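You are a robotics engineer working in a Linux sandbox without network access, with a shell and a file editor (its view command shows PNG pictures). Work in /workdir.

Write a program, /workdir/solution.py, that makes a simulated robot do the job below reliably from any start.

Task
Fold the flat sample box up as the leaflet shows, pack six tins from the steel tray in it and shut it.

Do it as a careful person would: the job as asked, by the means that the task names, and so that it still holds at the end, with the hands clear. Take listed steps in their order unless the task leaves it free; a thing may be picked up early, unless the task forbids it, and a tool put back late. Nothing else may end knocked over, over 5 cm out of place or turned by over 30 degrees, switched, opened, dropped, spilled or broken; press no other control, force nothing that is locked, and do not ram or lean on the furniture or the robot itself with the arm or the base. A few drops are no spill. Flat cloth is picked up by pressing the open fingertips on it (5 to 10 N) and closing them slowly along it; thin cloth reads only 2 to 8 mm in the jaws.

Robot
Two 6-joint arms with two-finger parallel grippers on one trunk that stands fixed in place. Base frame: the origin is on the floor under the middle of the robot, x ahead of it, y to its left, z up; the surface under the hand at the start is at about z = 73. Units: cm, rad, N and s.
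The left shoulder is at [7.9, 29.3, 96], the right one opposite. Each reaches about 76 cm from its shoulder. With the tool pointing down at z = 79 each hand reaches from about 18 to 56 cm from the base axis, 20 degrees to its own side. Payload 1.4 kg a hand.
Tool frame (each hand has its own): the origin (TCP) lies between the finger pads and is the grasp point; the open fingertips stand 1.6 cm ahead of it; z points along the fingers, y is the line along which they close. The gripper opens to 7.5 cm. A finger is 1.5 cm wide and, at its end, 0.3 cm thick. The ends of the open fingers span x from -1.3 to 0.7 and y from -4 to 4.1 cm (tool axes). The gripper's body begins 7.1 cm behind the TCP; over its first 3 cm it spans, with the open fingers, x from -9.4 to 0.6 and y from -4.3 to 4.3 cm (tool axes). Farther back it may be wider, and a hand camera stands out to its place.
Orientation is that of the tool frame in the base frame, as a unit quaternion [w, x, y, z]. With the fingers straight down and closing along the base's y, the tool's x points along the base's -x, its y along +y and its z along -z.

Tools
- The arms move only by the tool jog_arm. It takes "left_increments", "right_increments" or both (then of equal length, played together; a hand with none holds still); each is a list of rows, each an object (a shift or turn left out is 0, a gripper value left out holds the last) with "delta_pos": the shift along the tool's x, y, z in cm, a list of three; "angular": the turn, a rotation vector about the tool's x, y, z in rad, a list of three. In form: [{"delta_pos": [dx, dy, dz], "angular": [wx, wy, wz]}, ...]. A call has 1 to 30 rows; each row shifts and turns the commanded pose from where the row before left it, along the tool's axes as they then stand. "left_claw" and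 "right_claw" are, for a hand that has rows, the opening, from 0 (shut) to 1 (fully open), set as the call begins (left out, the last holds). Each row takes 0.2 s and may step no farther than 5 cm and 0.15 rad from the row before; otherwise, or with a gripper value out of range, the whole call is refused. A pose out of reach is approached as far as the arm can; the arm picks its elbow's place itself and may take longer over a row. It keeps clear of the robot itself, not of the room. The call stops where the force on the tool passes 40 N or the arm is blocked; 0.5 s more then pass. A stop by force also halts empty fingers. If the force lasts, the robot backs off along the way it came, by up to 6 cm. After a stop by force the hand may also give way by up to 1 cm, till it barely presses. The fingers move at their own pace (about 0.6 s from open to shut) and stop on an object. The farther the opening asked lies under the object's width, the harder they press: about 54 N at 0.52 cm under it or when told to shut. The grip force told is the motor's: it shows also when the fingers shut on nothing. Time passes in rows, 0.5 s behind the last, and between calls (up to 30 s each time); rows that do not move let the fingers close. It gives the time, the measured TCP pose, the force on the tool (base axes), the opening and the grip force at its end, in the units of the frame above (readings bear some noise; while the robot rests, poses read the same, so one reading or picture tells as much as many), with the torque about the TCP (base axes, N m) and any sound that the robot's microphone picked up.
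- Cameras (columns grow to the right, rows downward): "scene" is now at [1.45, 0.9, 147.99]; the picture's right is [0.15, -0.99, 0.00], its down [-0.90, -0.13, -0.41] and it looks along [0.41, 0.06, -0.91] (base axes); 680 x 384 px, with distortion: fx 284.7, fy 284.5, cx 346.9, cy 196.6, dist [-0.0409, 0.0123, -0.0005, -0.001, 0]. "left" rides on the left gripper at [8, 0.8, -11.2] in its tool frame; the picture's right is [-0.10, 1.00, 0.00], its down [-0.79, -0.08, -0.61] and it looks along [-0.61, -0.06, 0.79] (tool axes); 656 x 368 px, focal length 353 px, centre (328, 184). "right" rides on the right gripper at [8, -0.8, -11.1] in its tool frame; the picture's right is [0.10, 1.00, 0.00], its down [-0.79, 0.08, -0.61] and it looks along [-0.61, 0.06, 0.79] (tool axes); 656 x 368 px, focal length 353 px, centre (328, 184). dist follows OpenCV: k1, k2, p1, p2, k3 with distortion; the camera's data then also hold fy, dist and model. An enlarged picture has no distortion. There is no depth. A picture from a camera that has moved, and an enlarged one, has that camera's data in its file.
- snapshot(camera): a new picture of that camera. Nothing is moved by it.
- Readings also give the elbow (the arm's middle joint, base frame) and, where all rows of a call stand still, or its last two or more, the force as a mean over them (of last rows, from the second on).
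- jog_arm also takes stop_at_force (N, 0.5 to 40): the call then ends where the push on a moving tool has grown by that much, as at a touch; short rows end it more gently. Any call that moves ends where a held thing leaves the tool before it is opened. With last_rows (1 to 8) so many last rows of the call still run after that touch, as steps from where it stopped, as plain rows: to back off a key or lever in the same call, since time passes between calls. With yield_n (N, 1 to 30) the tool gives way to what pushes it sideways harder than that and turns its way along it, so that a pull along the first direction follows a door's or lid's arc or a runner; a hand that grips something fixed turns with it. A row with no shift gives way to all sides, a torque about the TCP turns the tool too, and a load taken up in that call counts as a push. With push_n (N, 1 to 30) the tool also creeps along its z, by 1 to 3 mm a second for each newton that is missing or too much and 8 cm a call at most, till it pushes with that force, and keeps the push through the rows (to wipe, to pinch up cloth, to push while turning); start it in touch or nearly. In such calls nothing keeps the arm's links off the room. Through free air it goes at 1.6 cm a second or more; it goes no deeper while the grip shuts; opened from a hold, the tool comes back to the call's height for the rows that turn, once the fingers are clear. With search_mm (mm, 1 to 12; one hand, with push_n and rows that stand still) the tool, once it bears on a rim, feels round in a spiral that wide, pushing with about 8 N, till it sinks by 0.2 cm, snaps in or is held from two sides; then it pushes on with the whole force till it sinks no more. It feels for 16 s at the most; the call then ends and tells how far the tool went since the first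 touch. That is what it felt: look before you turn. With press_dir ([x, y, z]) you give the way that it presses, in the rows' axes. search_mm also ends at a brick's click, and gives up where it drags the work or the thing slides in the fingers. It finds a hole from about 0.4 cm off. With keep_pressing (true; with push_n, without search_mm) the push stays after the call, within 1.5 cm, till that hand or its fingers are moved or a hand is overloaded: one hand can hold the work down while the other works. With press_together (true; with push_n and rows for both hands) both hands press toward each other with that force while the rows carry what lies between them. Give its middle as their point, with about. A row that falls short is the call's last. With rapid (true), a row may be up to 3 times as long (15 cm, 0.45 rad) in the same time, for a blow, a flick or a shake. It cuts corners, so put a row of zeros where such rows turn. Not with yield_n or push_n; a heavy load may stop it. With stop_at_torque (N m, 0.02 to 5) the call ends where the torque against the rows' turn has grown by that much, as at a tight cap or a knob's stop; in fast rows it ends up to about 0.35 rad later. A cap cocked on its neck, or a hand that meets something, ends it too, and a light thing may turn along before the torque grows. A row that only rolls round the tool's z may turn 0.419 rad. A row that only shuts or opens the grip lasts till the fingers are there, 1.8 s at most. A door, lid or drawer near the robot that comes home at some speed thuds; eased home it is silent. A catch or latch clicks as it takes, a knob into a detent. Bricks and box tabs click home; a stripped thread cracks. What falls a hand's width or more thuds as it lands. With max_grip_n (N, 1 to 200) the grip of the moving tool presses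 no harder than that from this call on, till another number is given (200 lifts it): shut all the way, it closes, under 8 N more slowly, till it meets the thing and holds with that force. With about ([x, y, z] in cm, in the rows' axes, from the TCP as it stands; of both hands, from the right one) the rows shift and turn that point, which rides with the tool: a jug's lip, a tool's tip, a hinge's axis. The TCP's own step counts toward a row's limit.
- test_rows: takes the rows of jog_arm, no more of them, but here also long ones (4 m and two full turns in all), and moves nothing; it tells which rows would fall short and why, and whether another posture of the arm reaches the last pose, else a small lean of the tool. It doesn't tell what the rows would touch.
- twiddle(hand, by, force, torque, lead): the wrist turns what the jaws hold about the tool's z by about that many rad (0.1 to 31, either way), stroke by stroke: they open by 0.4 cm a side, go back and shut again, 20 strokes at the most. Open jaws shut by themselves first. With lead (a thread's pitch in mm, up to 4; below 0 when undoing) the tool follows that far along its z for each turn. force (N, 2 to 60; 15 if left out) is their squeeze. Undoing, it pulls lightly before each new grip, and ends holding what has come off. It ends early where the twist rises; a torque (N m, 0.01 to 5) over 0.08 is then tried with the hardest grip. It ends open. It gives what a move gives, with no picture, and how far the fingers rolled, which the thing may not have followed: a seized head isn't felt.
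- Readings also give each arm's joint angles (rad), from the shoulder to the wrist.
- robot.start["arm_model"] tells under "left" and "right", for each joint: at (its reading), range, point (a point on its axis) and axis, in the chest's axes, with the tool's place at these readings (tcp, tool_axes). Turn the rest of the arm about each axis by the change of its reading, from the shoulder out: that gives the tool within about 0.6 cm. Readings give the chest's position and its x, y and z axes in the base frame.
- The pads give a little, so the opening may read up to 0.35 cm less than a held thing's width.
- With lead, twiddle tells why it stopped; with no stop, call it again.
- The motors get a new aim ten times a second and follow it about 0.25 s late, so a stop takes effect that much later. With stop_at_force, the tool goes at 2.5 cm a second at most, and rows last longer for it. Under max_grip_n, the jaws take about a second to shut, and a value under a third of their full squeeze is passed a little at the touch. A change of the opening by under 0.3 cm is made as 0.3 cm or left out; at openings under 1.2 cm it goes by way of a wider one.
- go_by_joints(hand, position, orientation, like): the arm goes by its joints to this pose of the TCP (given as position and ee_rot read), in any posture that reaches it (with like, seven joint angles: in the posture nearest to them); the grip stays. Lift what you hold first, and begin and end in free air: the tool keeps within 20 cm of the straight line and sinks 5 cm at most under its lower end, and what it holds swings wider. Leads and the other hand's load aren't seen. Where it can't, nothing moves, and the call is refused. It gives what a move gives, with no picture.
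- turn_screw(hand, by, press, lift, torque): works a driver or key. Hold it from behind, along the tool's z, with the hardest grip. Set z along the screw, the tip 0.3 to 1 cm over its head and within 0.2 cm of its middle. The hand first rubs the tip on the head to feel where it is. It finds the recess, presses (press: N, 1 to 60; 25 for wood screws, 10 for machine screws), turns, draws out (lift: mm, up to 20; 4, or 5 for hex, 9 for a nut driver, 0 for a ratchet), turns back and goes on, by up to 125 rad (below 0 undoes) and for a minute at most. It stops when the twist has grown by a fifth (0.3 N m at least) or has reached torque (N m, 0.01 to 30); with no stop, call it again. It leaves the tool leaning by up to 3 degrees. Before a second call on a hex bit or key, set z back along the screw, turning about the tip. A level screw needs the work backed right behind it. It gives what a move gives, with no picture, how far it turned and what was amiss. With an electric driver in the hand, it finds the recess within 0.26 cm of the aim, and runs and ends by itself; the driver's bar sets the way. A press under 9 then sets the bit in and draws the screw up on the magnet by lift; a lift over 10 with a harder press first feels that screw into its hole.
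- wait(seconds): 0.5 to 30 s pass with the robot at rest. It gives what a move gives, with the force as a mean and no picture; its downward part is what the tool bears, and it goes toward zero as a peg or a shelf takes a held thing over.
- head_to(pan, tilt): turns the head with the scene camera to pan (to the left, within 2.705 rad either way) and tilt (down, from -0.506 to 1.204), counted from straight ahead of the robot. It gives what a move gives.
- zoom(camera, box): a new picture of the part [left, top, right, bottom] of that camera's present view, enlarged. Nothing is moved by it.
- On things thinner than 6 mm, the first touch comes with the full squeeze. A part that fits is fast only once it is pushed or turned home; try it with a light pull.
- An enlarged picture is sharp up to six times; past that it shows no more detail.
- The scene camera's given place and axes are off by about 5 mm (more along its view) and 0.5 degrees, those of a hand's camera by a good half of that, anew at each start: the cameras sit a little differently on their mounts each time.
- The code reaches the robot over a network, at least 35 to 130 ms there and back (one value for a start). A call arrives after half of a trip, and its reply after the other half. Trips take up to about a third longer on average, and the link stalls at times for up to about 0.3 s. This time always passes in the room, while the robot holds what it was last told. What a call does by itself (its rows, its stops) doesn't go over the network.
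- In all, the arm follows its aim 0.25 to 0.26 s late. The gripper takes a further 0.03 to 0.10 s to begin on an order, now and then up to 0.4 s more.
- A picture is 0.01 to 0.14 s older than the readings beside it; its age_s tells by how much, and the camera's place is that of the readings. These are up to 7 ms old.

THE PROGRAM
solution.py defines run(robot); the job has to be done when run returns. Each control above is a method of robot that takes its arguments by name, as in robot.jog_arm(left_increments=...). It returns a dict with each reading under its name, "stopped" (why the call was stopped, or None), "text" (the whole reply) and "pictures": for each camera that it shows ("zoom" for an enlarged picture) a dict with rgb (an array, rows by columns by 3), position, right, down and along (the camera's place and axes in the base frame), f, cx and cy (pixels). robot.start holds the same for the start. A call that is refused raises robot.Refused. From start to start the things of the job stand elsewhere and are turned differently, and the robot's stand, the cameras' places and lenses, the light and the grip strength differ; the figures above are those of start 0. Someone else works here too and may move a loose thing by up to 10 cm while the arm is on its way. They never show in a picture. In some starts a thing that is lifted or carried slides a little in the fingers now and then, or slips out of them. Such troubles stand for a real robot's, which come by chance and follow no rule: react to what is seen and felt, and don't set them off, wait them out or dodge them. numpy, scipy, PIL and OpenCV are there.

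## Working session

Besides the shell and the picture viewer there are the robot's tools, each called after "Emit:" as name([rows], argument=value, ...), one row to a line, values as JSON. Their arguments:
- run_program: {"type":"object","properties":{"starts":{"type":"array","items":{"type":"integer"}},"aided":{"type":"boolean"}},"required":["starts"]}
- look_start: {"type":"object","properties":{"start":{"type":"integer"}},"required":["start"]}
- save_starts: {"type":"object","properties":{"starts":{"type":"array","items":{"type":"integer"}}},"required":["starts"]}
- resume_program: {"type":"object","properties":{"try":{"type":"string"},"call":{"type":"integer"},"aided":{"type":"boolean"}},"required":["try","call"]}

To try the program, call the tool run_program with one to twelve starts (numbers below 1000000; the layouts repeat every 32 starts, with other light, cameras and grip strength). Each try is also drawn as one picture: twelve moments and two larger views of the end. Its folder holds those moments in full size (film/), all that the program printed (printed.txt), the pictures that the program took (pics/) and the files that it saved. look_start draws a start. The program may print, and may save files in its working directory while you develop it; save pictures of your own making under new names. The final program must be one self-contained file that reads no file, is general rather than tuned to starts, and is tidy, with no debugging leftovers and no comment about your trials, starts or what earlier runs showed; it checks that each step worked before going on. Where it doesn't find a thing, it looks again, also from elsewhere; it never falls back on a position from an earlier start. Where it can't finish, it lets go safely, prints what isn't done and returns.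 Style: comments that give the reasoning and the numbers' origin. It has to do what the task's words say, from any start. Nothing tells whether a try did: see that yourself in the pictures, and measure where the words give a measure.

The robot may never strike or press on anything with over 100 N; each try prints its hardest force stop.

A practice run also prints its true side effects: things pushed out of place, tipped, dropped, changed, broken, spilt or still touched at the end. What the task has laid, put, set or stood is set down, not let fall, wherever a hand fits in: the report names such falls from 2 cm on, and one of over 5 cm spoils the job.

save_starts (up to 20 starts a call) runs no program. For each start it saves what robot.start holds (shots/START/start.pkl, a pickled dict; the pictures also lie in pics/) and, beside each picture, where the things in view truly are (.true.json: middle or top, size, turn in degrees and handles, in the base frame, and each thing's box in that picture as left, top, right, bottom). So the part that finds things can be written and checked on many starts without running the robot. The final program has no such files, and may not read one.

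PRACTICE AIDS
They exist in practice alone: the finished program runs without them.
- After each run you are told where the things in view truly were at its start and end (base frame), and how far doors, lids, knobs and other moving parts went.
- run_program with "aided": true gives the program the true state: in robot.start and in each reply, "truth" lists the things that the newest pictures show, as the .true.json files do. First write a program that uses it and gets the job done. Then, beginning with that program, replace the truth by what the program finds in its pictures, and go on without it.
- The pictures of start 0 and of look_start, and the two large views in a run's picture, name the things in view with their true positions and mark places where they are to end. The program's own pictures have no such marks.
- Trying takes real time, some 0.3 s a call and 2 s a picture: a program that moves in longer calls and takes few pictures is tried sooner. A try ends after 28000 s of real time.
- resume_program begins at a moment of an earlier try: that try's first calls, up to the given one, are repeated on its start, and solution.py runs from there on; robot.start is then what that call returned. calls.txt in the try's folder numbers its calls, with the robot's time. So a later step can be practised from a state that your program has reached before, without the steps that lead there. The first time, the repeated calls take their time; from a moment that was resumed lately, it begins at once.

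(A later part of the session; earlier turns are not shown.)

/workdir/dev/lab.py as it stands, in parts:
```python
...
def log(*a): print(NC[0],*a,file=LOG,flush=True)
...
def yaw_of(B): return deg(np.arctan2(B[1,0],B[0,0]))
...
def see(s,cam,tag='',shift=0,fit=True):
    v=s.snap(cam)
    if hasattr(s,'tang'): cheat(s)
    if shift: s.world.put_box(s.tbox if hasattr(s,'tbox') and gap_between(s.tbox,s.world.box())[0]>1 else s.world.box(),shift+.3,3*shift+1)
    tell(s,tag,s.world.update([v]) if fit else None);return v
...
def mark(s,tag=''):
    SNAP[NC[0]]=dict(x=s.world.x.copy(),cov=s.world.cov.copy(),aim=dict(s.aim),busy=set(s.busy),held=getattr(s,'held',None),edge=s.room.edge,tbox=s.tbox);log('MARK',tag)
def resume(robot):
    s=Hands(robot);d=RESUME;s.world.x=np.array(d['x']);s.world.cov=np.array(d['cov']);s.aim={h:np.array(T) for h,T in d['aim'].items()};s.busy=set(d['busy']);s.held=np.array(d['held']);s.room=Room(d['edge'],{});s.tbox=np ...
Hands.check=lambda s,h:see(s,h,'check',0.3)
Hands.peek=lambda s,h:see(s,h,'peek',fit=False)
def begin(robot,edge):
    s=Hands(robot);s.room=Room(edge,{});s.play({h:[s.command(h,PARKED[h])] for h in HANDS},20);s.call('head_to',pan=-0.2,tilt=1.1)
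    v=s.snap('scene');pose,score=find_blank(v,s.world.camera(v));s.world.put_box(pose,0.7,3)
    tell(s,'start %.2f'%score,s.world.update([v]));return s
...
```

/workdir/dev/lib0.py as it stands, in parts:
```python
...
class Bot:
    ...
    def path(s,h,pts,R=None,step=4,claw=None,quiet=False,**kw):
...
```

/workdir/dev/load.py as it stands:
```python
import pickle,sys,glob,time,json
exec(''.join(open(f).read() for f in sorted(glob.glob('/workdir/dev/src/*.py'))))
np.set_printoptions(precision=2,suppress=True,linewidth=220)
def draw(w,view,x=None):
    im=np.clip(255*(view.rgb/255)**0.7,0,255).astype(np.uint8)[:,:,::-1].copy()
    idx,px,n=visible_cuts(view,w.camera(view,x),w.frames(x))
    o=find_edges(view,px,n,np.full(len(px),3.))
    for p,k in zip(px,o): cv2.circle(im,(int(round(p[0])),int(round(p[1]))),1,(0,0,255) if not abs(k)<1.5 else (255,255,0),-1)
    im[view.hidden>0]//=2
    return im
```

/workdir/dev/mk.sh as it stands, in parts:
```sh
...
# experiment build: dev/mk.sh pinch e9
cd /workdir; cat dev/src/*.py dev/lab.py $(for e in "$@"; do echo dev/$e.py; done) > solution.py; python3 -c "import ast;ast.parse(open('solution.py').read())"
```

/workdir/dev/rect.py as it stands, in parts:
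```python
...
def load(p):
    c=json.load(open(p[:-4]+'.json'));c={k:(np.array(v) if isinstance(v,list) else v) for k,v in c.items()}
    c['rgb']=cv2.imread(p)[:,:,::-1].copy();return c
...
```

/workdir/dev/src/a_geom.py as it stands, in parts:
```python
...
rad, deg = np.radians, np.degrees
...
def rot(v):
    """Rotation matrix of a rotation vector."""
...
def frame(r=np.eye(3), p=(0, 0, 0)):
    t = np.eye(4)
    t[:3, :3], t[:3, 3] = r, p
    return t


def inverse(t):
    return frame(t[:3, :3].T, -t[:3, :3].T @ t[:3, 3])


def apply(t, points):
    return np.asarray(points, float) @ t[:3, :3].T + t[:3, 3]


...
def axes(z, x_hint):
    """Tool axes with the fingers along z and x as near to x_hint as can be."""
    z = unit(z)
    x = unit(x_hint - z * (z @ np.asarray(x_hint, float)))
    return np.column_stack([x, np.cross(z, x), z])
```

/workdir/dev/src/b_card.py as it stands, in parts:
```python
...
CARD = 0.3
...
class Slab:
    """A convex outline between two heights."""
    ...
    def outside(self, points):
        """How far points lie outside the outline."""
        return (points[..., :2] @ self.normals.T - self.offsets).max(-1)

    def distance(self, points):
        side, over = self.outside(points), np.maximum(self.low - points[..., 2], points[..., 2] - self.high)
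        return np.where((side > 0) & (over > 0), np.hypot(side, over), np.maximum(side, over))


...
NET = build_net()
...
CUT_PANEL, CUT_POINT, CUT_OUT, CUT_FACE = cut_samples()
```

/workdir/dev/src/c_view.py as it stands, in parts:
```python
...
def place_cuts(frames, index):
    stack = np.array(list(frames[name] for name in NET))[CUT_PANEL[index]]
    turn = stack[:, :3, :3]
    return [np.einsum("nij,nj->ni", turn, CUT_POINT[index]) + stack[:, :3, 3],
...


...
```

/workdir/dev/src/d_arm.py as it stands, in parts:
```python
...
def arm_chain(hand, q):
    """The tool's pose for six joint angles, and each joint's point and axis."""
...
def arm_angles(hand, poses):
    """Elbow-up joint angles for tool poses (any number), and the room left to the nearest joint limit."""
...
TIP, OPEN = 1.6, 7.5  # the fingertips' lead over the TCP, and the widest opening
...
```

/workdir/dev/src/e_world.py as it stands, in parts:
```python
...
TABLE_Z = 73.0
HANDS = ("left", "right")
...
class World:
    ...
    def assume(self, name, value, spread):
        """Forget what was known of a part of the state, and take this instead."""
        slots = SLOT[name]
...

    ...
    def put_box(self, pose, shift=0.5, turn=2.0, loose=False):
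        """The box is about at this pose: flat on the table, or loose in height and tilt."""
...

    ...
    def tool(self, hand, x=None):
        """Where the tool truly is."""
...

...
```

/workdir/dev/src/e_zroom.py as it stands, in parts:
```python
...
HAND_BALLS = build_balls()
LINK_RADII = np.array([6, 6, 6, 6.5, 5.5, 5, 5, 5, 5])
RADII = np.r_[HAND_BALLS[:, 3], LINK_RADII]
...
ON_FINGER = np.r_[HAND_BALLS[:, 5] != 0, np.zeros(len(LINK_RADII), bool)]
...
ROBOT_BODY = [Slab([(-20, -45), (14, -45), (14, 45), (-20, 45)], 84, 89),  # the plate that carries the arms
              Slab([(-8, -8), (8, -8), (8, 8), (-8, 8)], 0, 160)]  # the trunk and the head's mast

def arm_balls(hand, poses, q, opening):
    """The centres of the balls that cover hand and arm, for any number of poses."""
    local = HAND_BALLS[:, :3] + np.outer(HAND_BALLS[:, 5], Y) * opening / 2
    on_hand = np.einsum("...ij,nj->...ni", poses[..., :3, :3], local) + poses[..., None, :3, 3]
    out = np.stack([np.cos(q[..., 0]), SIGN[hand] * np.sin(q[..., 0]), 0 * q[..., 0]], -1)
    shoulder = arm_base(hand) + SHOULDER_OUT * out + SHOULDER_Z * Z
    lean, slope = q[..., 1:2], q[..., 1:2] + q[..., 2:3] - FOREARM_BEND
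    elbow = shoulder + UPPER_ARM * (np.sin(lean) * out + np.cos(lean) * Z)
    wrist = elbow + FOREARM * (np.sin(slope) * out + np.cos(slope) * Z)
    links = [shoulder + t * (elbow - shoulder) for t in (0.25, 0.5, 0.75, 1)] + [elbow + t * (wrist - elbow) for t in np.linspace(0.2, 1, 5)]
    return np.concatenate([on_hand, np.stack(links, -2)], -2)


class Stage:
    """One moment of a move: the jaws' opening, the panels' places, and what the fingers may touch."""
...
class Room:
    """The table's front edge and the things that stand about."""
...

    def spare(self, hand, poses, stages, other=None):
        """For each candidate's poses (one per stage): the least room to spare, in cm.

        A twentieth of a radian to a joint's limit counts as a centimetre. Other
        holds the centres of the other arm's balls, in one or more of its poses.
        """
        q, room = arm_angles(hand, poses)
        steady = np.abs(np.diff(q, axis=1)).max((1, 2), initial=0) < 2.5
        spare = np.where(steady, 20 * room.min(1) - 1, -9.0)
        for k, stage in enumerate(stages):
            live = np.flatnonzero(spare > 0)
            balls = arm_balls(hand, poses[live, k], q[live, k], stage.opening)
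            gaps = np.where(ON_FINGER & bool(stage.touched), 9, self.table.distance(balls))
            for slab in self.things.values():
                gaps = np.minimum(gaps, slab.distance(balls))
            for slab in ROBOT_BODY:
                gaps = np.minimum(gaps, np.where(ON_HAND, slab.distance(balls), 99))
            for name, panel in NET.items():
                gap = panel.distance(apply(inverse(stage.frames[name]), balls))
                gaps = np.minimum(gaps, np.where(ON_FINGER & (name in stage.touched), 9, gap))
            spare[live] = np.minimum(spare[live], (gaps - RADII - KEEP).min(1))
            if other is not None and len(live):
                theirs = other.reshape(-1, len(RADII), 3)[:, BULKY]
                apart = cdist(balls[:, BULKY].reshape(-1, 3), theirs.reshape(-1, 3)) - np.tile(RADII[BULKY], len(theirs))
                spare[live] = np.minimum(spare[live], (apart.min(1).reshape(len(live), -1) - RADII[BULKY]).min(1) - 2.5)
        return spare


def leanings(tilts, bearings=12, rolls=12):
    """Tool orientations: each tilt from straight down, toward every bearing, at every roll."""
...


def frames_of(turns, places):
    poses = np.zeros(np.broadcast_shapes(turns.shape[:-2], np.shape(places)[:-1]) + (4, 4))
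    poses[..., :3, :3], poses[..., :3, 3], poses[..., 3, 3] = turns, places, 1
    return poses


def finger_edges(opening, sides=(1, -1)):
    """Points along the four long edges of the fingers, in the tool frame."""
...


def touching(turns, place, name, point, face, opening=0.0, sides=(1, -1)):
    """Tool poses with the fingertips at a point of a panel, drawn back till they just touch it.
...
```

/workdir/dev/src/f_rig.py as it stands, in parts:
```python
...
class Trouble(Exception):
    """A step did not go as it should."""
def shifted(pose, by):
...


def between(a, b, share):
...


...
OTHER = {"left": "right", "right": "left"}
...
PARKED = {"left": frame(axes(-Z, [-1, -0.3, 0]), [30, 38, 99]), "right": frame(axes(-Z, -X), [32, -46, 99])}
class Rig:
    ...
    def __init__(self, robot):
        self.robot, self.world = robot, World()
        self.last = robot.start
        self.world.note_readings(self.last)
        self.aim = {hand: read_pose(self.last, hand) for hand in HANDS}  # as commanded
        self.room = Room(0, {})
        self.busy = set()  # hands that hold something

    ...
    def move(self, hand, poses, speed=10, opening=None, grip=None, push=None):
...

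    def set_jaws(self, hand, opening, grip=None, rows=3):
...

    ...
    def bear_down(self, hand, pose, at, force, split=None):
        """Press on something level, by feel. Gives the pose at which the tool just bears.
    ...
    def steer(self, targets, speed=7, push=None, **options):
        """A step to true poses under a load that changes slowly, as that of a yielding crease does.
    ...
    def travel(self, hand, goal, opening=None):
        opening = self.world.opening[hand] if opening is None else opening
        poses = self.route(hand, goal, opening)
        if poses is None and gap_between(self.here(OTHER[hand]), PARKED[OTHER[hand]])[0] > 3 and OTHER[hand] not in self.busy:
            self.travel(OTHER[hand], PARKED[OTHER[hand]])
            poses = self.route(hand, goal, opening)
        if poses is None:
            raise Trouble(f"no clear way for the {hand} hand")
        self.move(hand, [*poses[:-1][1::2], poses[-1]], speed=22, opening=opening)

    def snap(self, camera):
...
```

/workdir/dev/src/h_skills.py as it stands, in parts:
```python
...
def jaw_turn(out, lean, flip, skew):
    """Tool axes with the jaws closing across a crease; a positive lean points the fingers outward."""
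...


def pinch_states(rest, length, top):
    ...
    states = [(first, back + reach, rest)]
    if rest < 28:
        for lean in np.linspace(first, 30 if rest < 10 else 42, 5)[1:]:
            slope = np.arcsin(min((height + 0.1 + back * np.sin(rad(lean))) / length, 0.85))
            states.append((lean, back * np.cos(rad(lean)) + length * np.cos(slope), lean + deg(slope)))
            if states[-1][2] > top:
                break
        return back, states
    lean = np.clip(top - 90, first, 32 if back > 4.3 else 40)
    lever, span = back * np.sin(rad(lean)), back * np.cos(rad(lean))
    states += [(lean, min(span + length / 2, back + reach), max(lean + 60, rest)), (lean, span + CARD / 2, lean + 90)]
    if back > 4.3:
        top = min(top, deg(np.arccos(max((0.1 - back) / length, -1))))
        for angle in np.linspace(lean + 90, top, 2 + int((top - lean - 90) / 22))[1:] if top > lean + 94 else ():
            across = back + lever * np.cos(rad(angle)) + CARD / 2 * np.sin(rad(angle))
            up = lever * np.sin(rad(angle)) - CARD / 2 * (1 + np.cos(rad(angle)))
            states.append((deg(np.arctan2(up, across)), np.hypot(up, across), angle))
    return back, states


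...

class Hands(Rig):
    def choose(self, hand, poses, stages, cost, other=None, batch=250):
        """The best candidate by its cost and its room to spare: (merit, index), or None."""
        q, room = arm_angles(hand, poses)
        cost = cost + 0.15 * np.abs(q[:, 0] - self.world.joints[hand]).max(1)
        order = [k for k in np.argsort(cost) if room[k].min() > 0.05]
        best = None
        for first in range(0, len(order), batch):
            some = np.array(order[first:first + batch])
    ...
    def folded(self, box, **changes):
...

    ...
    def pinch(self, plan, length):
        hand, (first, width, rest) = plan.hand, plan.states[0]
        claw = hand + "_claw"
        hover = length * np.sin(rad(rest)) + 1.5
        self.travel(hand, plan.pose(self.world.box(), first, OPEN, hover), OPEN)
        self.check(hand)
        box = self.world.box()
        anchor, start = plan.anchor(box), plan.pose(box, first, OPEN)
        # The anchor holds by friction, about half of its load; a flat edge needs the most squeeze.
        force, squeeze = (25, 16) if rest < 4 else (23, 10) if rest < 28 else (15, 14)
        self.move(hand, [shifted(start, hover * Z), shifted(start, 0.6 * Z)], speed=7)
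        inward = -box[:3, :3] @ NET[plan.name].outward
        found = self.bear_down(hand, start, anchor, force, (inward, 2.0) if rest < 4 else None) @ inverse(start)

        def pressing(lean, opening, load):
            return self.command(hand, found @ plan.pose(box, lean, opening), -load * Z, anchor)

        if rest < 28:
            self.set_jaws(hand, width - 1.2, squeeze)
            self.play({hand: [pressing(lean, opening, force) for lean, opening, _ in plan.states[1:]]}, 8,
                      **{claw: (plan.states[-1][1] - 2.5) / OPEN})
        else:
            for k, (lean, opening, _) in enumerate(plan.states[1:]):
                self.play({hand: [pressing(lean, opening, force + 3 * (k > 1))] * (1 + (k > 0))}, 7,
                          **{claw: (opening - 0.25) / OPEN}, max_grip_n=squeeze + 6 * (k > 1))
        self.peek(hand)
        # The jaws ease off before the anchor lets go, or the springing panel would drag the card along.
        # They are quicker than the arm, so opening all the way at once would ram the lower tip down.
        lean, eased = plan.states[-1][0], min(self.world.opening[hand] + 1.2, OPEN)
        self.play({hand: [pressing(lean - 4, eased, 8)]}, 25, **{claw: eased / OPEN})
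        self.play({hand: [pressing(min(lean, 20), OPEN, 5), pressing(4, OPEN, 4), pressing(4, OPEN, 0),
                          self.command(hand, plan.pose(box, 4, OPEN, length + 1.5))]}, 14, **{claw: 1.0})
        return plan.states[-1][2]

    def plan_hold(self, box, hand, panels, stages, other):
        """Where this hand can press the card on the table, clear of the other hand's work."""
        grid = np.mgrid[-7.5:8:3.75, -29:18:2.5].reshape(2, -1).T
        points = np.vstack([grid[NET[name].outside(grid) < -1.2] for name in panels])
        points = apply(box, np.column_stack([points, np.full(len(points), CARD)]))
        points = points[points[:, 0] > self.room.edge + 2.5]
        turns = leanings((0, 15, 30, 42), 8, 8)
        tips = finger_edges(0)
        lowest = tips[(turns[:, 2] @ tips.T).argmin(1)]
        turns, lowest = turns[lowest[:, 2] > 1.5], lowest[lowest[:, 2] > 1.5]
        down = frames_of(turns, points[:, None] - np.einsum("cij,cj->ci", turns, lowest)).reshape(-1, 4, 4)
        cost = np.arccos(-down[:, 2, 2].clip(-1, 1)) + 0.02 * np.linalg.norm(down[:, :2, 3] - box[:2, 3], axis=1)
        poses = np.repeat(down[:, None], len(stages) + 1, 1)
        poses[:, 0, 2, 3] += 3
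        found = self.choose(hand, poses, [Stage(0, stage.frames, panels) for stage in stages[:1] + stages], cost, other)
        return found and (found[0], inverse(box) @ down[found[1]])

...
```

```bash
cd /workdir; cat > dev/selfc.py <<'E'
import sys,re;sys.path.insert(0,'dev')
from load import *
o=pickle.load(open('runs/030_start10/tests.pkl','rb'))
def balls(h,T): return arm_balls(h,T,arm_angles(h,T)[0],7.5)
def part(i):
    n=len(HAND_BALLS)
    return 'fing' if ON_FINGER[i] else 'link%d'%(i-n) if i>=n else {n-5:'mot',n-4:'wrist',n-3:'cam',n-2:'st1',n-1:'st2'}.get(i,'body')
two=[];one=[]
for kind,Ls,Rs,t in o:
    m=re.search(r'row (\d+): ([^;]*); short by ([\d.]+)',t)
    if kind=='two':
        if m and ('right hand' in t or int(m[1])<=5): 
            if 'body' in m[2] and 'right hand' not in t: one.append(('left',None,Ls[int(m[1])],int(m[1])))
            continue
        if m and 'other arm' in m[2]:
            k=int(m[1]);L=between(Ls[k],Ls[k-1],min(float(m[3]),1));a,b=balls('left',L),balls('right',Rs[-1])
            D=cdist(a,b)-RADII[:,None]-RADII;i,j=np.unravel_index(D.argmin(),D.shape);two.append((round(D.min(),1),part(i),part(j)))
    elif m and 'body' in m[2] and int(m[1])>5:
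        k=int(m[1]);T=between(Rs[k],Rs[k-1],min(float(m[3]),1));b=balls('right',T);n=len(HAND_BALLS)
        pl=ROBOT_BODY[0].distance(b[:n])-RADII[:n];
        col=Slab([(6+.01*np.cos(a),-30+.01*np.sin(a)) for a in np.arange(8)*np.pi/4],85,96).distance(b[:n])-RADII[:n]
        up=(cdist(b[:n],b[n:n+4])-RADII[:n,None]).min(1)
        print('%.1f %s | col %.1f %s | up %.1f %s'%(pl.min(),part(pl.argmin()),col.min(),part(col.argmin()),up.min(),part(up.argmin())),b[pl.argmin()].round(0),'q',arm_angles('right',T)[0].round(1)) if len(sys.argv)>1 else 0
if len(sys.argv)==1:
    import collections
    g=collections.defaultdict(list)
    for d,a,b in two: g[tuple(sorted((a,b)))].append(float(d))
    for k,v in g.items(): print(k,sorted(v))
    for h,_,T,k in one: print(k,arm_angles(h,T)[0].round(2),T[:3,3].round(0))
E
python3 dev/selfc.py; python3 dev/selfc.py 1 | sort -n | awk 'NR%2==0' | cut -c1-120
```

```text
('cam', 'wrist') [-3.9, -3.6, -3.5, -3.4, -2.9, -2.7, -2.7, -1.7, -1.4, -1.3, -1.2, -0.8, -0.4, 2.0, 3.8]
('body', 'wrist') [0.5, 0.9, 2.7, 2.8, 3.1, 4.6, 5.0, 5.2, 7.1]
('link7', 'link8') [3.0, 3.2]
('body', 'cam') [-4.2, -3.2, -3.2, -2.6, -2.5, -1.2, 3.1, 4.1]
('body', 'fing') [-2.5, -2.4, -2.2, -2.0, -1.7, -0.9, -0.7, -0.3, 0.1, 0.2, 0.3, 0.4, 0.5, 0.8, 0.9, 1.2, 2.7, 2.9, 3.5]
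('body', 'body') [-3.3, -3.1, -2.7, -2.1, -2.1, -1.3, -1.0, 0.3, 0.3, 0.5, 0.8, 2.6, 3.0, 3.7, 4.5]
('cam', 'fing') [-2.9, -2.4, -0.7, -0.5, 1.6]
('link8', 'link8') [0.9, 1.4, 1.6, 2.5, 2.9, 4.0, 4.4]
('cam', 'mot') [-4.6, -3.9, -3.6, -3.3, -2.9, -2.0, -1.9]
('cam', 'st1') [-3.6, -2.6]
('fing', 'fing') [-1.7, -1.7, -0.5, 0.5, 0.6, 1.0]
('cam', 'cam') [-5.6, -3.0, -1.5, 0.8]
('cam', 'st2') [-3.1]
('body', 'link8') [6.5]
('fing', 'wrist') [2.1]
4 [ 1.17  0.4   2.35  0.57  1.83 -1.64] [23. 12. 78.]
4 [ 0.45  0.42  2.76 -0.45  1.79  0.62] [28. 20. 72.]
4 [0.33 0.15 2.71 0.3  1.61 0.78] [19. 23. 76.]
4 [ 0.63  0.28  2.68  0.32  1.13 -1.82] [18. 17. 74.]
4 [ 0.36  0.19  2.9  -0.35  1.78  0.73] [26. 23. 74.]
3 [ 1.06  0.37  2.15  0.81  1.6  -0.85] [21. 11. 81.]
3 [ 1.17  0.49  2.22  0.79  1.82 -1.09] [21. 14. 79.]
4 [ 0.29  0.08  2.76 -0.16  1.69  0.08] [29. 25. 77.]
4 [ 1.17  0.27  2.36  0.47  1.57 -1.54] [21.  7. 79.]
4 [ 0.64  0.42  2.63  0.19  1.69 -1.16] [23. 25. 73.]
4 [ 0.97  0.2   2.57  0.08  1.41 -1.36] [23.  8. 78.]
3 [ 0.71 -0.03  2.5   0.7   1.53 -0.72] [21. 21. 83.]
4 [1.18 0.21 2.56 0.48 1.55 1.06] [ 9. 12. 78.]
4 [ 0.9  -0.12  2.72  0.2   1.82 -0.4 ] [23. 18. 81.]
4 [ 0.92  0.05  2.75  0.2   1.91 -1.87] [27. 19. 80.]
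4 [0.22 0.72 2.29 0.72 1.09 1.14] [19. 16. 77.]
3 [0.96 0.26 2.15 0.93 1.77 0.14] [20. 15. 85.]
4 [ 1.24  0.46  2.54  0.09  1.99 -0.64] [21. 13. 75.]
4 [ 1.09 -0.19  2.76  0.64  1.95 -1.55] [21. 23. 83.]
4 [ 1.   -0.1   2.62  0.27  1.65  1.5 ] [18.  6. 83.]
4 [ 0.61  0.24  2.79  0.04  1.58 -0.65] [20. 24. 74.]
4 [ 0.96 -0.17  2.66  0.33  1.81  0.39] [20. 14. 82.]
4 [ 0.33  0.17  2.8   0.06  0.93 -0.07] [17. 16. 78.]
3 [1.16 0.5  2.1  0.77 2.06 0.92] [20. 10. 79.]
3 [ 1.22  0.42  2.43  0.39  1.95 -0.52] [20. 15. 77.]
3 [ 1.13  0.33  2.1   0.71  1.58 -0.34] [19.  6. 82.]
4 [0.66 0.32 2.61 0.3  1.53 1.31] [17. 15. 75.]
4 [0.81 0.48 2.46 0.52 1.79 1.81] [18. 17. 73.]
4 [ 0.97  0.03  2.68  0.24  1.95 -0.03] [22. 18. 80.]
4 [ 0.35 -0.13  2.78  0.29  1.35 -1.8 ] [26. 23. 79.]
3 [1.26 0.1  2.4  0.71 1.95 1.18] [15. 11. 82.]
-3.3 cam | col 18.0 fing | up 19.0 wrist [14. -7. 89.] q [0.7 0.4 2.4 0.3 1.4 1.2]
-3.0 cam | col 20.4 fing | up 19.8 cam [13. -7. 90.] q [0.8 0.5 2.3 0.4 1.3 1. ]
-2.0 cam | col 13.7 cam | up 14.6 cam [ 13. -14.  90.] q [0.5 0.4 2.5 0.3 1.2 0.8]
-1.6 cam | col 12.6 cam | up 14.8 wrist [  5. -47.  88.] q [-1.3 -0.1  2.6  0.5  0.9 -1.1]
-1.5 cam | col 2.6 cam | up 9.4 cam [ 12. -28.  91.] q [ 0.4 -0.3  2.8  0.4  1.6 -0. ]
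-1.3 cam | col 21.6 cam | up 19.6 cam [13. -6. 91.] q [1.1 0.5 2.  0.6 1.6 0.5]
-1.1 cam | col 13.6 fing | up 15.3 wrist [ 13. -47.  89.] q [-0.5  0.1  2.6  0.3  1.5 -1.1]
-0.9 cam | col 9.2 cam | up 14.9 cam [ 17. -38.  88.] q [-0.   0.2  2.7 -0.   1.8 -0.5]
-0.8 cam | col 7.6 cam | up 12.5 wrist [ 17. -33.  86.] q [ 0.7  0.2  3.  -0.6  2.1 -0.7]
-0.6 cam | col 8.4 cam | up 12.0 cam [ 17. -35.  89.] q [-0.8  0.3  2.5  0.4  1.4  0.3]
-0.3 cam | col 14.4 cam | up 16.0 wrist [  9. -48.  86.] q [-0.8  0.3  2.7 -0.1  1.7 -1. ]
-0.3 cam | col 9.6 cam | up 14.4 cam [ 17. -23.  88.] q [-0.1  0.3  2.6  0.3  1.6  0.7]
-0.2 cam | col 26.9 body | up 23.5 wrist [16.  8. 91.] q [1.  0.4 2.2 0.4 1.7 2. ]
-0.1 cam | col 8.8 cam | up 13.9 cam [ 17. -35.  87.] q [-0.   0.3  2.5  0.3  1.4 -0.4]
0.1 cam | col 4.3 cam | up 9.1 cam [ 13. -34.  93.] q [ 0.2 -0.4  2.8  0.5  1.4 -0.5]
0.2 cam | col 24.3 cam | up 23.4 cam [18. -5. 87.] q [0.9 0.5 2.  0.2 1.4 0.4]
0.3 cam | col 10.8 cam | up 14.3 wrist [ 18. -21.  87.] q [0.  0.  2.7 0.2 1.8 0.9]
0.5 cam | col 8.6 cam | up 13.9 cam [ 18. -27.  86.] q [0.4 0.5 2.5 0.3 2.1 0. ]
0.6 cam | col 12.0 cam | up 17.4 wrist [ 18. -41.  84.] q [-0.3  0.4  2.5  0.5  1.  -1. ]
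0.9 cam | col 34.3 fing | up 23.4 wrist [18.  7. 83.] q [1.  1.  1.3 1.1 2.1 1.2]
1.0 cam | col 10.7 cam | up 16.8 cam [ 19. -37.  85.] q [-0.4  0.3  2.5  0.2  1.  -0.3]
1.0 cam | col 7.9 cam | up 11.2 cam [ 15. -38.  93.] q [ 0.  -0.1  2.7  0.6  1.6 -0.8]
1.2 cam | col 14.8 cam | up 17.8 wrist [ 19. -15.  85.] q [ 0.3  0.4  2.7 -0.5  1.2  0.8]
1.2 cam | col 17.3 cam | up 19.1 wrist [ 18. -13.  82.] q [ 0.6  0.3  2.6 -0.3  1.8  0.7]
1.3 cam | col 14.0 fing | up 15.7 wrist [ 17. -48.  93.] q [-0.4  0.2  2.6  0.4  1.8 -1.2]
1.4 cam | col 9.9 cam | up 14.3 wrist [ 18. -35.  81.] q [-0.3  0.2  2.9 -0.7  1.5 -0.1]
1.5 cam | col 12.1 cam | up 17.7 cam [ 19. -20.  85.] q [0.4 0.3 2.4 0.5 2.3 0.8]
1.5 cam | col 29.3 wrist | up 25.3 wrist [19.  6. 82.] q [1.  0.6 2.2 0.  2.1 1.5]
1.6 cam | col 22.1 cam | up 18.4 cam [17. -7. 93.] q [1.1 0.5 1.8 0.7 1.5 0.2]
1.8 cam | col 17.5 fing | up 18.2 wrist [19. -4. 86.] q [0.7 0.4 2.5 0.4 1.7 1.8]
2.0 cam | col 15.2 cam | up 17.9 wrist [ 19. -15.  82.] q [0.5 0.4 2.5 0.3 2.1 1.1]
2.0 fing | col 12.9 wrist | up 13.0 wrist [ 17. -44.  88.] q [-0.3 -0.1  2.8  0.2  2.1 -1.8]
2.1 cam | col 14.0 fing | up 14.4 wrist [ 20. -50.  88.] q [-0.4  0.2  2.7  0.2  1.5 -1.7]
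2.1 cam | col 8.3 cam | up 10.2 cam [ 17. -33.  93.] q [-0.9  0.   2.6  0.4  1.2  0.4]
2.1 fing | col 14.8 fing | up 16.7 wrist [ 17. -43.  89.] q [-0.7  0.1  2.4  0.7  1.6 -1.3]
2.1 wrist | col 16.5 cam | up 19.2 cam [19. -3. 93.] q [ 1.1  0.4  2.3  0.1  1.8 -0.4]
2.2 fing | col 11.3 cam | up 12.6 cam [ 17. -38.  90.] q [-0.4 -0.1  2.5  0.8  1.8  0.9]
2.4 cam | col 13.9 fing | up 14.4 wrist [ 20. -10.  86.] q [0.5 0.2 2.7 0.2 1.7 1.8]
2.4 fing | col 11.2 fing | up 12.7 wrist [ 18. -35.  87.] q [-0.3 -0.1  2.7  0.6  1.6  1.7]
2.5 fing | col 17.3 cam | up 19.0 cam [18. -3. 87.] q [ 1.   0.3  2.2  0.3  1.3 -0.4]
2.6 body | col 22.2 wrist | up 19.9 wrist [18. -4. 86.] q [ 1.1  0.2  2.5 -0.1  2.  -1.4]
2.6 fing | col 9.7 cam | up 6.8 cam [ 18. -42.  88.] q [-0.7  0.3  2.3  0.9  1.4  0.2]
2.7 cam | col 10.1 wrist | up 11.9 wrist [ 20. -20.  90.] q [-0.2 -0.   2.9 -0.   1.4  1.3]
2.7 fing | col 12.6 cam | up 13.4 cam [18. -9. 86.] q [ 1.   0.2  2.3  0.4  1.8 -0.3]
2.8 fing | col 10.4 wrist | up 12.0 wrist [ 18. -43.  84.] q [-0.3 -0.   3.  -0.2  1.9 -1.9]
2.8 fing | col 15.0 body | up 15.2 wrist [ 18. -17.  86.] q [0.4 0.1 2.6 0.4 0.9 1.9]
2.9 fing | col 11.3 fing | up 14.9 wrist [ 18. -23.  84.] q [ 0.1  0.3  2.5  0.8  1.  -1.8]
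3.0 fing | col 11.3 wrist | up 12.3 wrist [ 18. -16.  87.] q [ 0.3 -0.1  2.9  0.   1.   2. ]
3.0 fing | col 16.5 fing | up 20.1 wrist [ 18. -14.  86.] q [ 0.7  0.5  2.2  0.9  1.3 -1.5]
3.1 body | col 16.3 wrist | up 16.3 wrist [ 19. -12.  90.] q [ 0.8 -0.1  2.6  0.3  1.6 -1.5]
3.1 fing | col 15.1 cam | up 15.2 cam [18. -7. 85.] q [ 1.   0.4  2.2  0.5  1.8 -0.4]
3.2 fing | col 10.8 cam | up 9.9 cam [ 18. -35.  84.] q [-0.4  0.4  2.4  0.8  1.4  0.6]
3.3 fing | col 15.6 fing | up 17.9 wrist [ 17. -44.  81.] q [-0.7  0.4  2.4  0.5  1.5 -1.7]
3.6 fing | col 19.2 cam | up 23.5 cam [18.  3. 82.] q [ 1.   0.5  2.3 -0.   1.4 -0.5]
3.9 body | col 30.6 fing | up 25.0 wrist [20.  2. 84.] q [ 1.   0.8  1.7  0.9  1.4 -1.6]
4.1 body | col 27.5 fing | up 24.8 wrist [20. -1. 82.] q [ 1.   0.6  2.1  0.4  1.6 -1.4]
4.3 body | col 24.6 fing | up 23.7 wrist [20. -3. 83.] q [ 1.   0.6  2.1  0.4  1.6 -1.2]
```

```bash
cd /workdir; cat > dev/selfc2.py <<'E'
import sys,re;sys.path.insert(0,'dev')
from load import *
from scipy.optimize import least_squares
o=pickle.load(open('runs/030_start10/tests.pkl','rb'))
two=[];one=[];clear=[]
for kind,Ls,Rs,t in o:
    m=re.search(r'row (\d+): ([^;]*); short by ([\d.]+)',t)
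    if kind=='two':
        if m and ('right hand' in t or int(m[1])<=5): continue
        if m and 'other arm' in m[2]:
            k=int(m[1]);two.append((between(Ls[k],Ls[k-1],min(float(m[3]),1)),Rs[-1]))
    elif m and 'body' in m[2] and int(m[1])>5:
        k=int(m[1]);one.append(between(Rs[k],Rs[k-1],min(float(m[3]),1)))
def pre(h,Ts):
    Ts=np.array(Ts);return Ts,np.array([arm_chain(h,q)[1] for q in arm_angles(h,Ts)[0]])
L=pre('left',[a for a,b in two]);R=pre('right',[b for a,b in two]);O=pre('right',one)
def bl(D,p,n):
    T,P=D;c=p[:3*n].reshape(n,3);loc=np.column_stack([c[:,0],0*c[:,0],c[:,1]])
    b=np.einsum('cij,nj->cni',T[:,:3,:3],loc)+T[:,None,:3,3]
    f=[P[:,3]+t*(P[:,2]-P[:,3]) for t in (0,0.15,0.3,0.5,0.75)]
    return np.concatenate([b,np.stack(f+[(P[:,3]+P[:,4])/2],1)],1),np.r_[c[:,2],p[3*n],[p[3*n+1]]*4,p[3*n+2]]
def res(p,n):
    a,r=bl(L,p,n);b,_=bl(R,p,n)
    d=(np.linalg.norm(a[:,:,None]-b[:,None],axis=3)-r[:,None]-r).min((1,2))
    c,_=bl(O,p,n);x0,lo,hi=p[-3:]
    e=(Slab([(-20,-60),(x0,-60),(x0,60),(-20,60)],lo,hi).distance(c)-r).min(1)
    return np.r_[d,e,0.02*(p-p0)]
for init in ([0,0,2, -2,-4,4, -4,-8,6, -4.4,-13,6, -4.4,-17,6, 8,-12,3],[0,-1,3, -4,-7,6, -4.4,-12,6, -4.4,-17,7, 8,-12,2,3,-13,3]):
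    p0=np.array(init+[6.5,5.5,6,13,85,89.]);n=len(init)//3
    s=least_squares(res,p0,args=(n,),loss='soft_l1',f_scale=0.5);r=res(s.x,n)
    print(s.x[:3*n].reshape(n,3).round(1).tolist(),s.x[3*n:].round(1));print(np.percentile(r[:len(two)],[0,5,25,50,75,95,100]),np.percentile(r[len(two):len(two)+len(one)],[0,5,25,50,75,95,100]))
E
python3 dev/selfc2.py
```

```text
[[0.3, 1.9, 1.6], [-0.7, -0.4, 1.2], [-3.8, -6.8, 3.9], [-7.3, -13.6, 2.6], [-2.6, -17.1, 5.5], [6.6, -12.0, 0.5]] [ 6.4  6.7  7.1 19.6 83.8 86.3]
[-2.71 -2.   -0.67  0.09  0.79  2.86  7.12] [-2.78 -1.43 -0.57  0.03  0.39  1.08  2.09]
[[0.2, 1.3, 3.7], [-3.2, -4.9, 2.2], [-7.9, -8.6, 1.4], [-4.6, -16.9, 6.7], [4.1, -9.6, 1.3], [3.3, -12.0, 1.5]] [ 6.7  6.8  6.  22.3 85.8 84.6]
[-2.39 -1.44 -0.48  0.06  0.47  2.12  7.8 ] [-3.38 -1.01 -0.33  0.01  0.36  1.    2.75]
```

```bash
cd /workdir; cat > dev/selfc3.py <<'E'
exec(open('dev/selfc2.py').read().split('def pre')[0])
n=len(HAND_BALLS)
grp=np.where(ON_FINGER,0,1);grp[n-5]=2;grp[n-4]=3;grp[n-3:n]=4;grp[n:]=5;grp[-1]=6
def balls(h,T): return arm_balls(h,T,arm_angles(h,T)[0],7.5)
G=[]
for a,b in two:
    D=cdist(balls('left',a),balls('right',b))-RADII[:,None]-RADII
    G.append([[D[grp==i][:,grp==j].min() for j in range(7)] for i in range(7)])
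G=np.array(G)
for e in ([1.25]*7,[1.25,1.5,1.25,3.5,1,2,2.2],[1.25,1.5,2,4,1,2,2.5],[1.3,2,2,4,1,2.3,2.5],[1.3,1.5,2,5,1,2.3,2.5]):
    e=np.array(e);g=(G-e[:,None]-e).min((1,2));print(e,(g>0).mean().round(2),np.percentile(g,[25,50,75,90,100]))
E
python3 dev/selfc3.py
```

```text
[1.25 1.25 1.25 1.25 1.25 1.25 1.25] 0.24 [-5.04 -2.98 -0.6   1.19  4.6 ]
[1.25 1.5  1.25 3.5  1.   2.   2.2 ] 0.02 [-5.55 -3.79 -2.39 -1.26  2.29]
[1.25 1.5  2.   4.   1.   2.   2.5 ] 0.02 [-5.7  -4.26 -3.02 -2.17  1.77]
[1.3 2.  2.  4.  1.  2.3 2.5] 0.02 [-6.14 -4.57 -3.35 -2.23  1.29]
[1.3 1.5 2.  5.  1.  2.3 2.5] 0.02 [-6.39 -5.52 -4.59 -3.69  0.77]
```

```bash
cd /workdir; python3 - <<'E'
p='dev/src/e_zroom.py';s=open(p).read()
a=s.index('BULKY =');b=s.index('def arm_balls')
s=s[:a]+'''# The robot stops its arms well short of each other and of its body; test_rows tells by how much.
APART = RADII + np.r_[np.where(HAND_BALLS[:-5, 5] != 0, 1.25, 1.5), 1.25, 3.5, 1, 1, 1, np.full(len(LINK_RADII), 2.1)]
BULKY = (RADII > 0.7) | (np.r_[HAND_BALLS[:, 2], LINK_RADII * 0] > 1)
ROBOT_BODY = [Slab([(-20, -52), (16.5, -52), (16.5, 52), (-20, 52)], 82.5, 91),  # the plate that carries the arms
              Slab([(-8, -8), (8, -8), (8, 8), (-8, 8)], 0, 160)]  # the trunk and the head's mast


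'''+s[b:]
s=s.replace('''theirs.reshape(-1, 3)) - np.tile(RADII[BULKY], len(theirs))''','''theirs.reshape(-1, 3)) - np.tile(APART[BULKY], len(theirs))''')
s=s.replace('''- RADII[BULKY]).min(1) - 2.5)''','''- APART[BULKY]).min(1))''')
open(p,'w').write(s)

p='dev/src/h_skills.py';s=open(p).read()
a=s.index('    lean = np.clip(top - 90');b=s.index('    if back > 4.3:')
s=s[:a]+'''    lean = np.clip(top - 90, first, 32 if back > 4.3 else 42)
    lever, span = back * np.sin(rad(lean)), back * np.cos(rad(lean))
    states += [(first, back + CARD / 2, 90), (lean, span + CARD / 2, lean + 90)]
'''+s[b:]
s=s.replace("(25, 16) if rest < 4 else (23, 10) if rest < 28 else (15, 14)","(26, 16) if rest < 4 else (28, 8) if rest < 28 else (22, 12)")
s=s.replace('''pressing(lean, opening, force + 3 * (k > 1))] * (1 + (k > 0))}, 7,''','''pressing(lean, opening, force)] * 2}, 7,''')
s=s.replace("max_grip_n=squeeze + 6 * (k > 1))","max_grip_n=squeeze + 4 * k)")
a=s.index('    def plan_hold(')
s=s[:a]+'''    def plan_hold(self, box, hand, panels, stages, other, aim):
        """Where this hand can press the card on the table, near a point and clear of the other hand's work."""
        grid = np.mgrid[-7.5:8:2.5, -30:18:2.5].reshape(2, -1).T
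        points = np.vstack([grid[NET[name].outside(grid) < -2] for name in panels])
        away = np.linalg.norm((points - aim) * [2, 1], axis=1)
        points = apply(box, np.column_stack([points, np.full(len(points), CARD)]))
        points, away = (a[points[:, 0] > self.room.edge + 2.5] for a in (points, away))
        turns = leanings((0, 15, 30, 42), 12, 8)
        tips = finger_edges(0)
        lowest = tips[(turns[:, 2] @ tips.T).argmin(1)]
        turns, lowest = turns[lowest[:, 2] > 1.5], lowest[lowest[:, 2] > 1.5]
        down = frames_of(turns, points[:, None] - np.einsum("cij,cj->ci", turns, lowest)).reshape(-1, 4, 4)
        cost = np.arccos(-down[:, 2, 2].clip(-1, 1)) + 0.04 * np.repeat(away, len(turns))
        poses = np.repeat(down[:, None], len(stages) + 1, 1)
        poses[:, 0, 2, 3] += 3
        found = self.choose(hand, poses, [Stage(0, stage.frames, panels) for stage in stages[:1] + stages], cost, other)
        return found and (found[0], inverse(box) @ down[found[1]])

    def hold(self, hand, place, force):
        """Press the card on the table with shut fingers, at a pose given in the box frame."""
        self.travel(hand, shifted(self.world.box() @ place, 3 * Z), 0)
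        self.check(hand)
        pose = self.world.box() @ place
        self.move(hand, shifted(pose, 0.5 * Z), speed=7)
        self.held[hand] = self.bear_down(hand, pose, apply(pose, TIP * Z), force)

    def unhold(self, hand):
        self.move(hand, [self.held[hand], shifted(self.held.pop(hand), 3 * Z)], speed=8)

    def plan_push(self, box, hand, name, point, shapes, turns, cost, opening=0.0, sides=(1, -1), touched=()):
        """Fingertips on a panel's outer face follow it through some shapes; the first one is short of it.

        Turns holds, for each candidate, the tool's orientation in each shape.
        """
        frames = [self.folded(box, **shape) for shape in shapes]
        turns = np.broadcast_to(turns, (len(turns), len(shapes), 3, 3))
        poses, depth = (np.stack(column, 1) for column in
                        zip(*(touching(turns[:, k], at[name], name, point, -1, opening, sides) for k, at in enumerate(frames))))
        poses = np.concatenate([poses[:, :1], poses, poses[:, -1:]], 1)
        poses[:, [0, -1], 2, 3] += 4.5
        now, touched = self.folded(box), (name, *touched)
        stages = [Stage(opening, now), *(Stage(opening, at, touched) for at in [now, *frames[1:], frames[-1]])]
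        found = self.choose(hand, poses, stages, cost + 0.5 * depth.mean(1))
        return found and Push(found[0], hand, inverse(box) @ poses[found[1]], stages, [box[:3, :3].T @ at[name][:3, 2] for at in frames])

    def with_holder(self, box, pushes, panels, aim):
        """The best of these pushes for which the other hand can hold the card: (push, the holder's pose)."""
        best = None
        for push in sorted(filter(None, pushes), key=lambda push: -push.merit)[:3]:
            poses = box @ push.poses
            sweep = arm_balls(push.hand, poses, arm_angles(push.hand, poses)[0], push.stages[0].opening)
            some = np.unique(np.linspace(0, len(poses) - 1, 5).round().astype(int))
            found = self.plan_hold(box, OTHER[push.hand], panels, [push.stages[k] for k in some[::2]], sweep[some], aim)
            if found and (best is None or found[0] + push.merit > best[0]):
                best = found[0] + push.merit, (push, found[1])
        return best and best[1]

    def plan_ear(self, box, name, top):
        rest = self.world.angles()[name]
        shapes = [{name: angle} for angle in np.linspace(rest - 14, top, 2 + int((top - rest) / 22))]
        point = np.sign(NET[name].outline[0]) * (12.3, 11.6)
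        turns = leanings((0, 15, 30, 42))
        pushes = [self.plan_push(box, hand, name, point, shapes, turns[:, None], 0.6 * slant(turns)) for hand in HANDS]
        return self.with_holder(box, pushes, ("inner", "front", "lid", "back", "floor"), (0, 0))

    def plan_roll(self, box):
        """The inner finger of the open hand pushes the inner wall up, over the ears and down."""
        angles = self.world.angles()
        bend = angles["rim"] + angles["inner"]
        course = [(0, bend - 20), (0, bend + 15)] + [(front, bend + 25) for front in (15, 35, 55, 72, 88)] + [(88, 115), (88, 135), (88, 152)]
        shapes = [{"front": front, "rim": total / 2, "inner": total / 2} for front, total in course]
        options = [(first, last, skew) for first in (0, 15, 30) for last in (0, 10, 20) for skew in (0, 15, -15, 30, -30)]
        cost = np.array([(0.2 * abs(first - 15) + 0.4 * last + 0.4 * abs(skew)) / 30 for first, last, skew in options])
        pushes = []
        for flip in (1, -1):
            turns = np.array([[jaw_turn(box[:3, 1], lean, flip, skew) for lean in np.interp(range(len(shapes)), [1, 6], [first, last])]
                              for first, last, skew in options])
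            pushes += [self.plan_push(box, hand, "inner", (0, 16.5), shapes, turns, cost, OPEN, (-flip,), ("rim",)) for hand in HANDS]
        return self.with_holder(box, pushes, ("floor",), (0, -3))

    def push(self, push, seed):
        """Run a push while the other hand keeps its place. Seed is about the force that it takes."""
        hand = push.hand
        self.travel(hand, self.world.box() @ push.poses[0], push.stages[0].opening)
        self.check(hand)
        box = self.world.box()
        poses, normals = box @ push.poses, np.array(push.normals) @ box[:3, :3].T
        self.move(hand, poses[:2], speed=7)
        for k, (pose, normal) in enumerate(zip(poses[2:-1], normals[1:])):
            for again in range(3):
                first = k == again == 0
                self.steer({hand: pose, **self.held}, push={hand: seed * normal, OTHER[hand]: -0.4 * seed * normal} if first else None)
                lag = (apply(pose, TIP * Z) - apply(self.world.tool(hand), TIP * Z)) @ normal
                if lag < (0.25 if k == len(poses) - 4 else 0.7):
                    break
            self.peek(hand, k)
        return poses

    def plan_slide(self, box, goal):
        """A hand takes a standing side by its faces and slides the box to the goal."""
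        angles, best = self.world.angles(), None
        course = [between(box, goal, share) for share in np.linspace(0, 1, 7)]
        if not all(self.room.has_room_for(self.folded(at), 0.3) for at in course[1:]):
            return None
        frames = self.folded(np.eye(4))
        for name in [name for name in ("near", "far") if angles[name] > 45]:
            out, normal = frames[name][:3, :3] @ NET[name].outward, frames[name][:3, 2]
            options = [(along, flip, skew) for along in (0, 3, -3) for flip in (1, -1) for skew in (0, 20, -20, 35, -35)]
            grips = np.array([frame(axes(-out, flip * Y) @ rot(Y * rad(skew)),
                                    apply(frames[name], NET[name].pivot + 3.6 * NET[name].outward + along * Y))
                              for along, flip, skew in options])
            drawn = grips.copy()
            drawn[:, :3, 3] += 4.5 * out
            poses = np.stack([box @ drawn, *(at @ grips for at in course), goal @ drawn], 1)
            stages = [Stage(3.5, self.folded(at), (name,)) for at in (box, *course, goal)]
            for hand in HANDS:
                found = self.choose(hand, poses, stages, np.array([abs(skew) / 50 + abs(along) / 20 for along, _, skew in options]))
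                if found and (best is None or found[0] > best[0]):
                    best = found[0], (hand, grips[found[1]], drawn[found[1]])
        return best and best[1]

    def slide(self, hand, grip, drawn, goal):
        self.travel(hand, self.world.box() @ drawn, 3.5)
        self.check(hand)
        box = self.world.box()
        if OTHER[hand] not in self.held:
            self.travel(OTHER[hand], PARKED[OTHER[hand]])
        self.move(hand, [box @ drawn, box @ grip], speed=7)
        self.set_jaws(hand, 0, 25, rows=5)
        self.move(hand, [between(box, goal, share) @ grip for share in np.linspace(0, 1, 7)[1:]], speed=7)
        self.set_jaws(hand, 3.5)
        self.move(hand, goal @ drawn, speed=8)
        self.world.put_box(goal, 1.0, 5)

    def arrange(self, planner):
        """A plan for a step. Where the box lies badly for it, it is first slid to the nearest better place."""
        for _ in range(4):
            box = self.world.box()
            plan = planner(box)
            if plan:
                return plan
            for goal in self.room.places(box):
                # The place must still do when the box ends a little beside it.
                if self.room.has_room_for(self.folded(goal), 2) and planner(goal) and \\
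                        all(planner(shifted(goal, by)) for by in ([1.5, -1.5, 0], [-1.5, 0, 0], [1, 1.5, 0])):
                    way = self.plan_slide(box, goal)
                    if way:
                        self.slide(*way, goal)
                        self.check(way[0], 1.0)
                        break
            else:
                break
        raise Trouble("the hands can't reach the box for this")
'''
s=s.replace('''class Hands(Rig):''','''class Push:
    """The plan of a push: the tool's poses and the push's directions in the box frame."""

    def __init__(self, merit, hand, poses, stages, normals):
        self.merit, self.hand, self.poses, self.stages, self.normals = merit, hand, poses, stages, normals


class Hands(Rig):''')
s=s.replace("self.peek(hand)\n","self.peek(hand, 99)\n")
open(p,'w').write(s)

p='dev/src/e_zroom.py';s=open(p).read()
s=s.replace('''    def spare(self''','''    def has_room_for(self, frames, gap):
        """Would the box lie safely on the table like this, and clear of the other things?"""
        outline = place_cuts(frames, np.arange(0, len(CUT_PANEL), 4))[0]
        floor = apply(frames["floor"], [[0, 0, 0], [0, -6, 0]])  # the lid draws the weight 6 cm back
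        return floor[0, 0] > self.edge + 6 + gap and floor[1, 0] > self.edge + 3 + gap and \\
            all(slab.distance(outline).min() > gap for slab in self.things.values())

    def places(self, box):
        """Poses for the box on the table, those nearest to this one first."""
        grid = np.mgrid[max(self.edge + 9, 33):54:3, -42:12:4, -120:61:15].reshape(3, -1).T
        turn = np.abs(grid[:, 2] - deg(np.arctan2(box[1, 0], box[0, 0])))
        effort = np.linalg.norm(grid[:, :2] - box[:2, 3], axis=1) + 0.2 * turn
        return [frame(rot(Z * rad(yaw)), [x, y, TABLE_Z]) for x, y, yaw in grid[np.argsort(effort)]]

    def spare(self''')
s=s.replace('''def frames_of(''','''def slant(turns):
    return np.arccos(-turns[..., 2, 2].clip(-1, 1))


def frames_of(''')
open(p,'w').write(s)
p='dev/src/f_rig.py';s=open(p).read()
s=s.replace("self.busy = set()  # hands that hold something","self.held = {}  # the true poses of hands that hold the box").replace("not in self.busy","not in self.held")
open(p,'w').write(s)
p='dev/lab.py';s=open(p).read()
s=s.replace("busy=set(s.busy),held=getattr(s,'held',None),","held=dict(s.held),")
s=s.replace("s.busy=set(d['busy']);s.held=np.array(d['held']);s.room=Room(d['edge'],{})","s.held={h:np.array(T) for h,T in (d['held'] or {}).items()};s.room=Room(d['edge'],THINGS)")
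s=s.replace("Hands.check=lambda s,h:see(s,h,'check',0.3)","Hands.check=lambda s,h,d=0.3:see(s,h,'check',d)")
s=s.replace("Hands.peek=lambda s,h:see(s,h,'peek',fit=False)","PEEK=[lambda k:k==99]\ndef _peek(s,h,k):\n    if PEEK[0](k):\n        s.snap(h);log('PEEK',ff([*s.tbox[:2,3],yaw_of(s.tbox)]),{k:v for k,v in s.tang.items() if abs(v)>1.5})\nHands.peek=_peek")
s=s.replace("s.room=Room(edge,{})","s.room=Room(edge,THINGS)")
s+='''def rect(c,yaw,a,b): return [np.array(c)+rot(Z*rad(yaw))[:2,:2]@[i*a,j*b] for i,j in((1,1),(-1,1),(-1,-1),(1,-1))]
THINGS={'tray':Slab(rect([43,11.9],65,12,8),73,75.7),'leaflet':Slab(rect([68,-22],0,7,19),73,100)}
'''
open(p,'w').write(s)
E
cat > dev/plan1.py <<'E'
import sys;sys.path.insert(0,'dev')
from load import *
class R: start=pickle.load(open('shots/10/start.pkl','rb'))
s=Hands(R);s.room=Room(25,{})
for k,v in dict(near=71,far=72).items(): s.world.assume(k,v,1)
def ff(v,n=1): return ','.join('%.*f'%(n,x) for x in np.ravel(v))
B=frame(rot(Z*rad(4)),[38.9,-25.2,73])
for n in ['far back ear','near back ear','far front ear','near front ear']:
    t=time.time();p=s.plan_ear(B,n,160);print(n,p and (p[0].hand,ff(p[0].poses[1][:3,2],2),ff(p[1][:3,3]),ff(p[1][:3,2],2)),time.time()-t);s.world.assume(n,87,1)
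for k in('rim','inner'): s.world.assume(k,35,1)
for x in (38,46):
  print('x',x)
  for yaw in (45,15,0,-30,-60,-90):
    row='';t=time.time()
    for y in (-30,-24,-18,-12,-6,0):
        p=s.plan_roll(frame(rot(Z*rad(yaw)),[x,y,73]));row+=' %s'%(p[0].hand[0]+'%+.1f'%p[0].merit if p else '  .  ')
    print('%4d'%yaw,row,'%.1f s'%(time.time()-t))
E
python3 dev/plan1.py
```

```text
far back ear ('right', '0.00,0.00,-1.00', '-5.5,9.6,1.9', '0.00,0.00,-1.00') 1.604874849319458
near back ear ('right', '0.00,0.00,-1.00', '0.5,10.1,2.0', '0.11,-0.23,-0.97') 1.3671631813049316
far front ear ('left', '0.29,-0.60,-0.74', '-2.9,-2.0,1.9', '0.00,0.00,-1.00') 1.847930908203125
near front ear ('left', '-0.03,-0.50,-0.87', '-3.1,-10.0,1.9', '0.00,0.00,-1.00') 1.8117053508758545
x 38
  45    .     .   l-0.1 l-0.1 l-0.2 l-0.2 5.1 s
  15    .     .   l+0.6 l+0.7 l+0.7 l+0.6 6.8 s
   0    .   l+0.1 l+0.4 l+0.7 l+0.7 l+0.7 6.4 s
 -30    .   l+0.1 l+0.1 l+0.4 l+0.6 l+0.6 7.8 s
 -60  r+0.6 r+0.6 r+0.6 l+0.1 l+0.3 l+0.3 8.1 s
 -90  r+0.6 r+0.6 r+0.5 r+0.5 r+0.1 l-1.0 5.0 s
x 46
  45    .     .     .   l+0.6 l+0.6 l+0.6 5.3 s
  15    .     .   l+0.1 l+0.4 l+0.7 l+0.7 4.5 s
   0    .     .   l+0.1 l+0.4 l+0.4 l+0.7 3.4 s
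 -30    .     .   l+0.1 l+0.1 l+0.4 l+0.4 3.4 s
 -60    .     .     .     .   l-1.3 l-0.0 1.9 s
 -90    .   r-0.4 r-0.4   .     .     .   1.6 s
```

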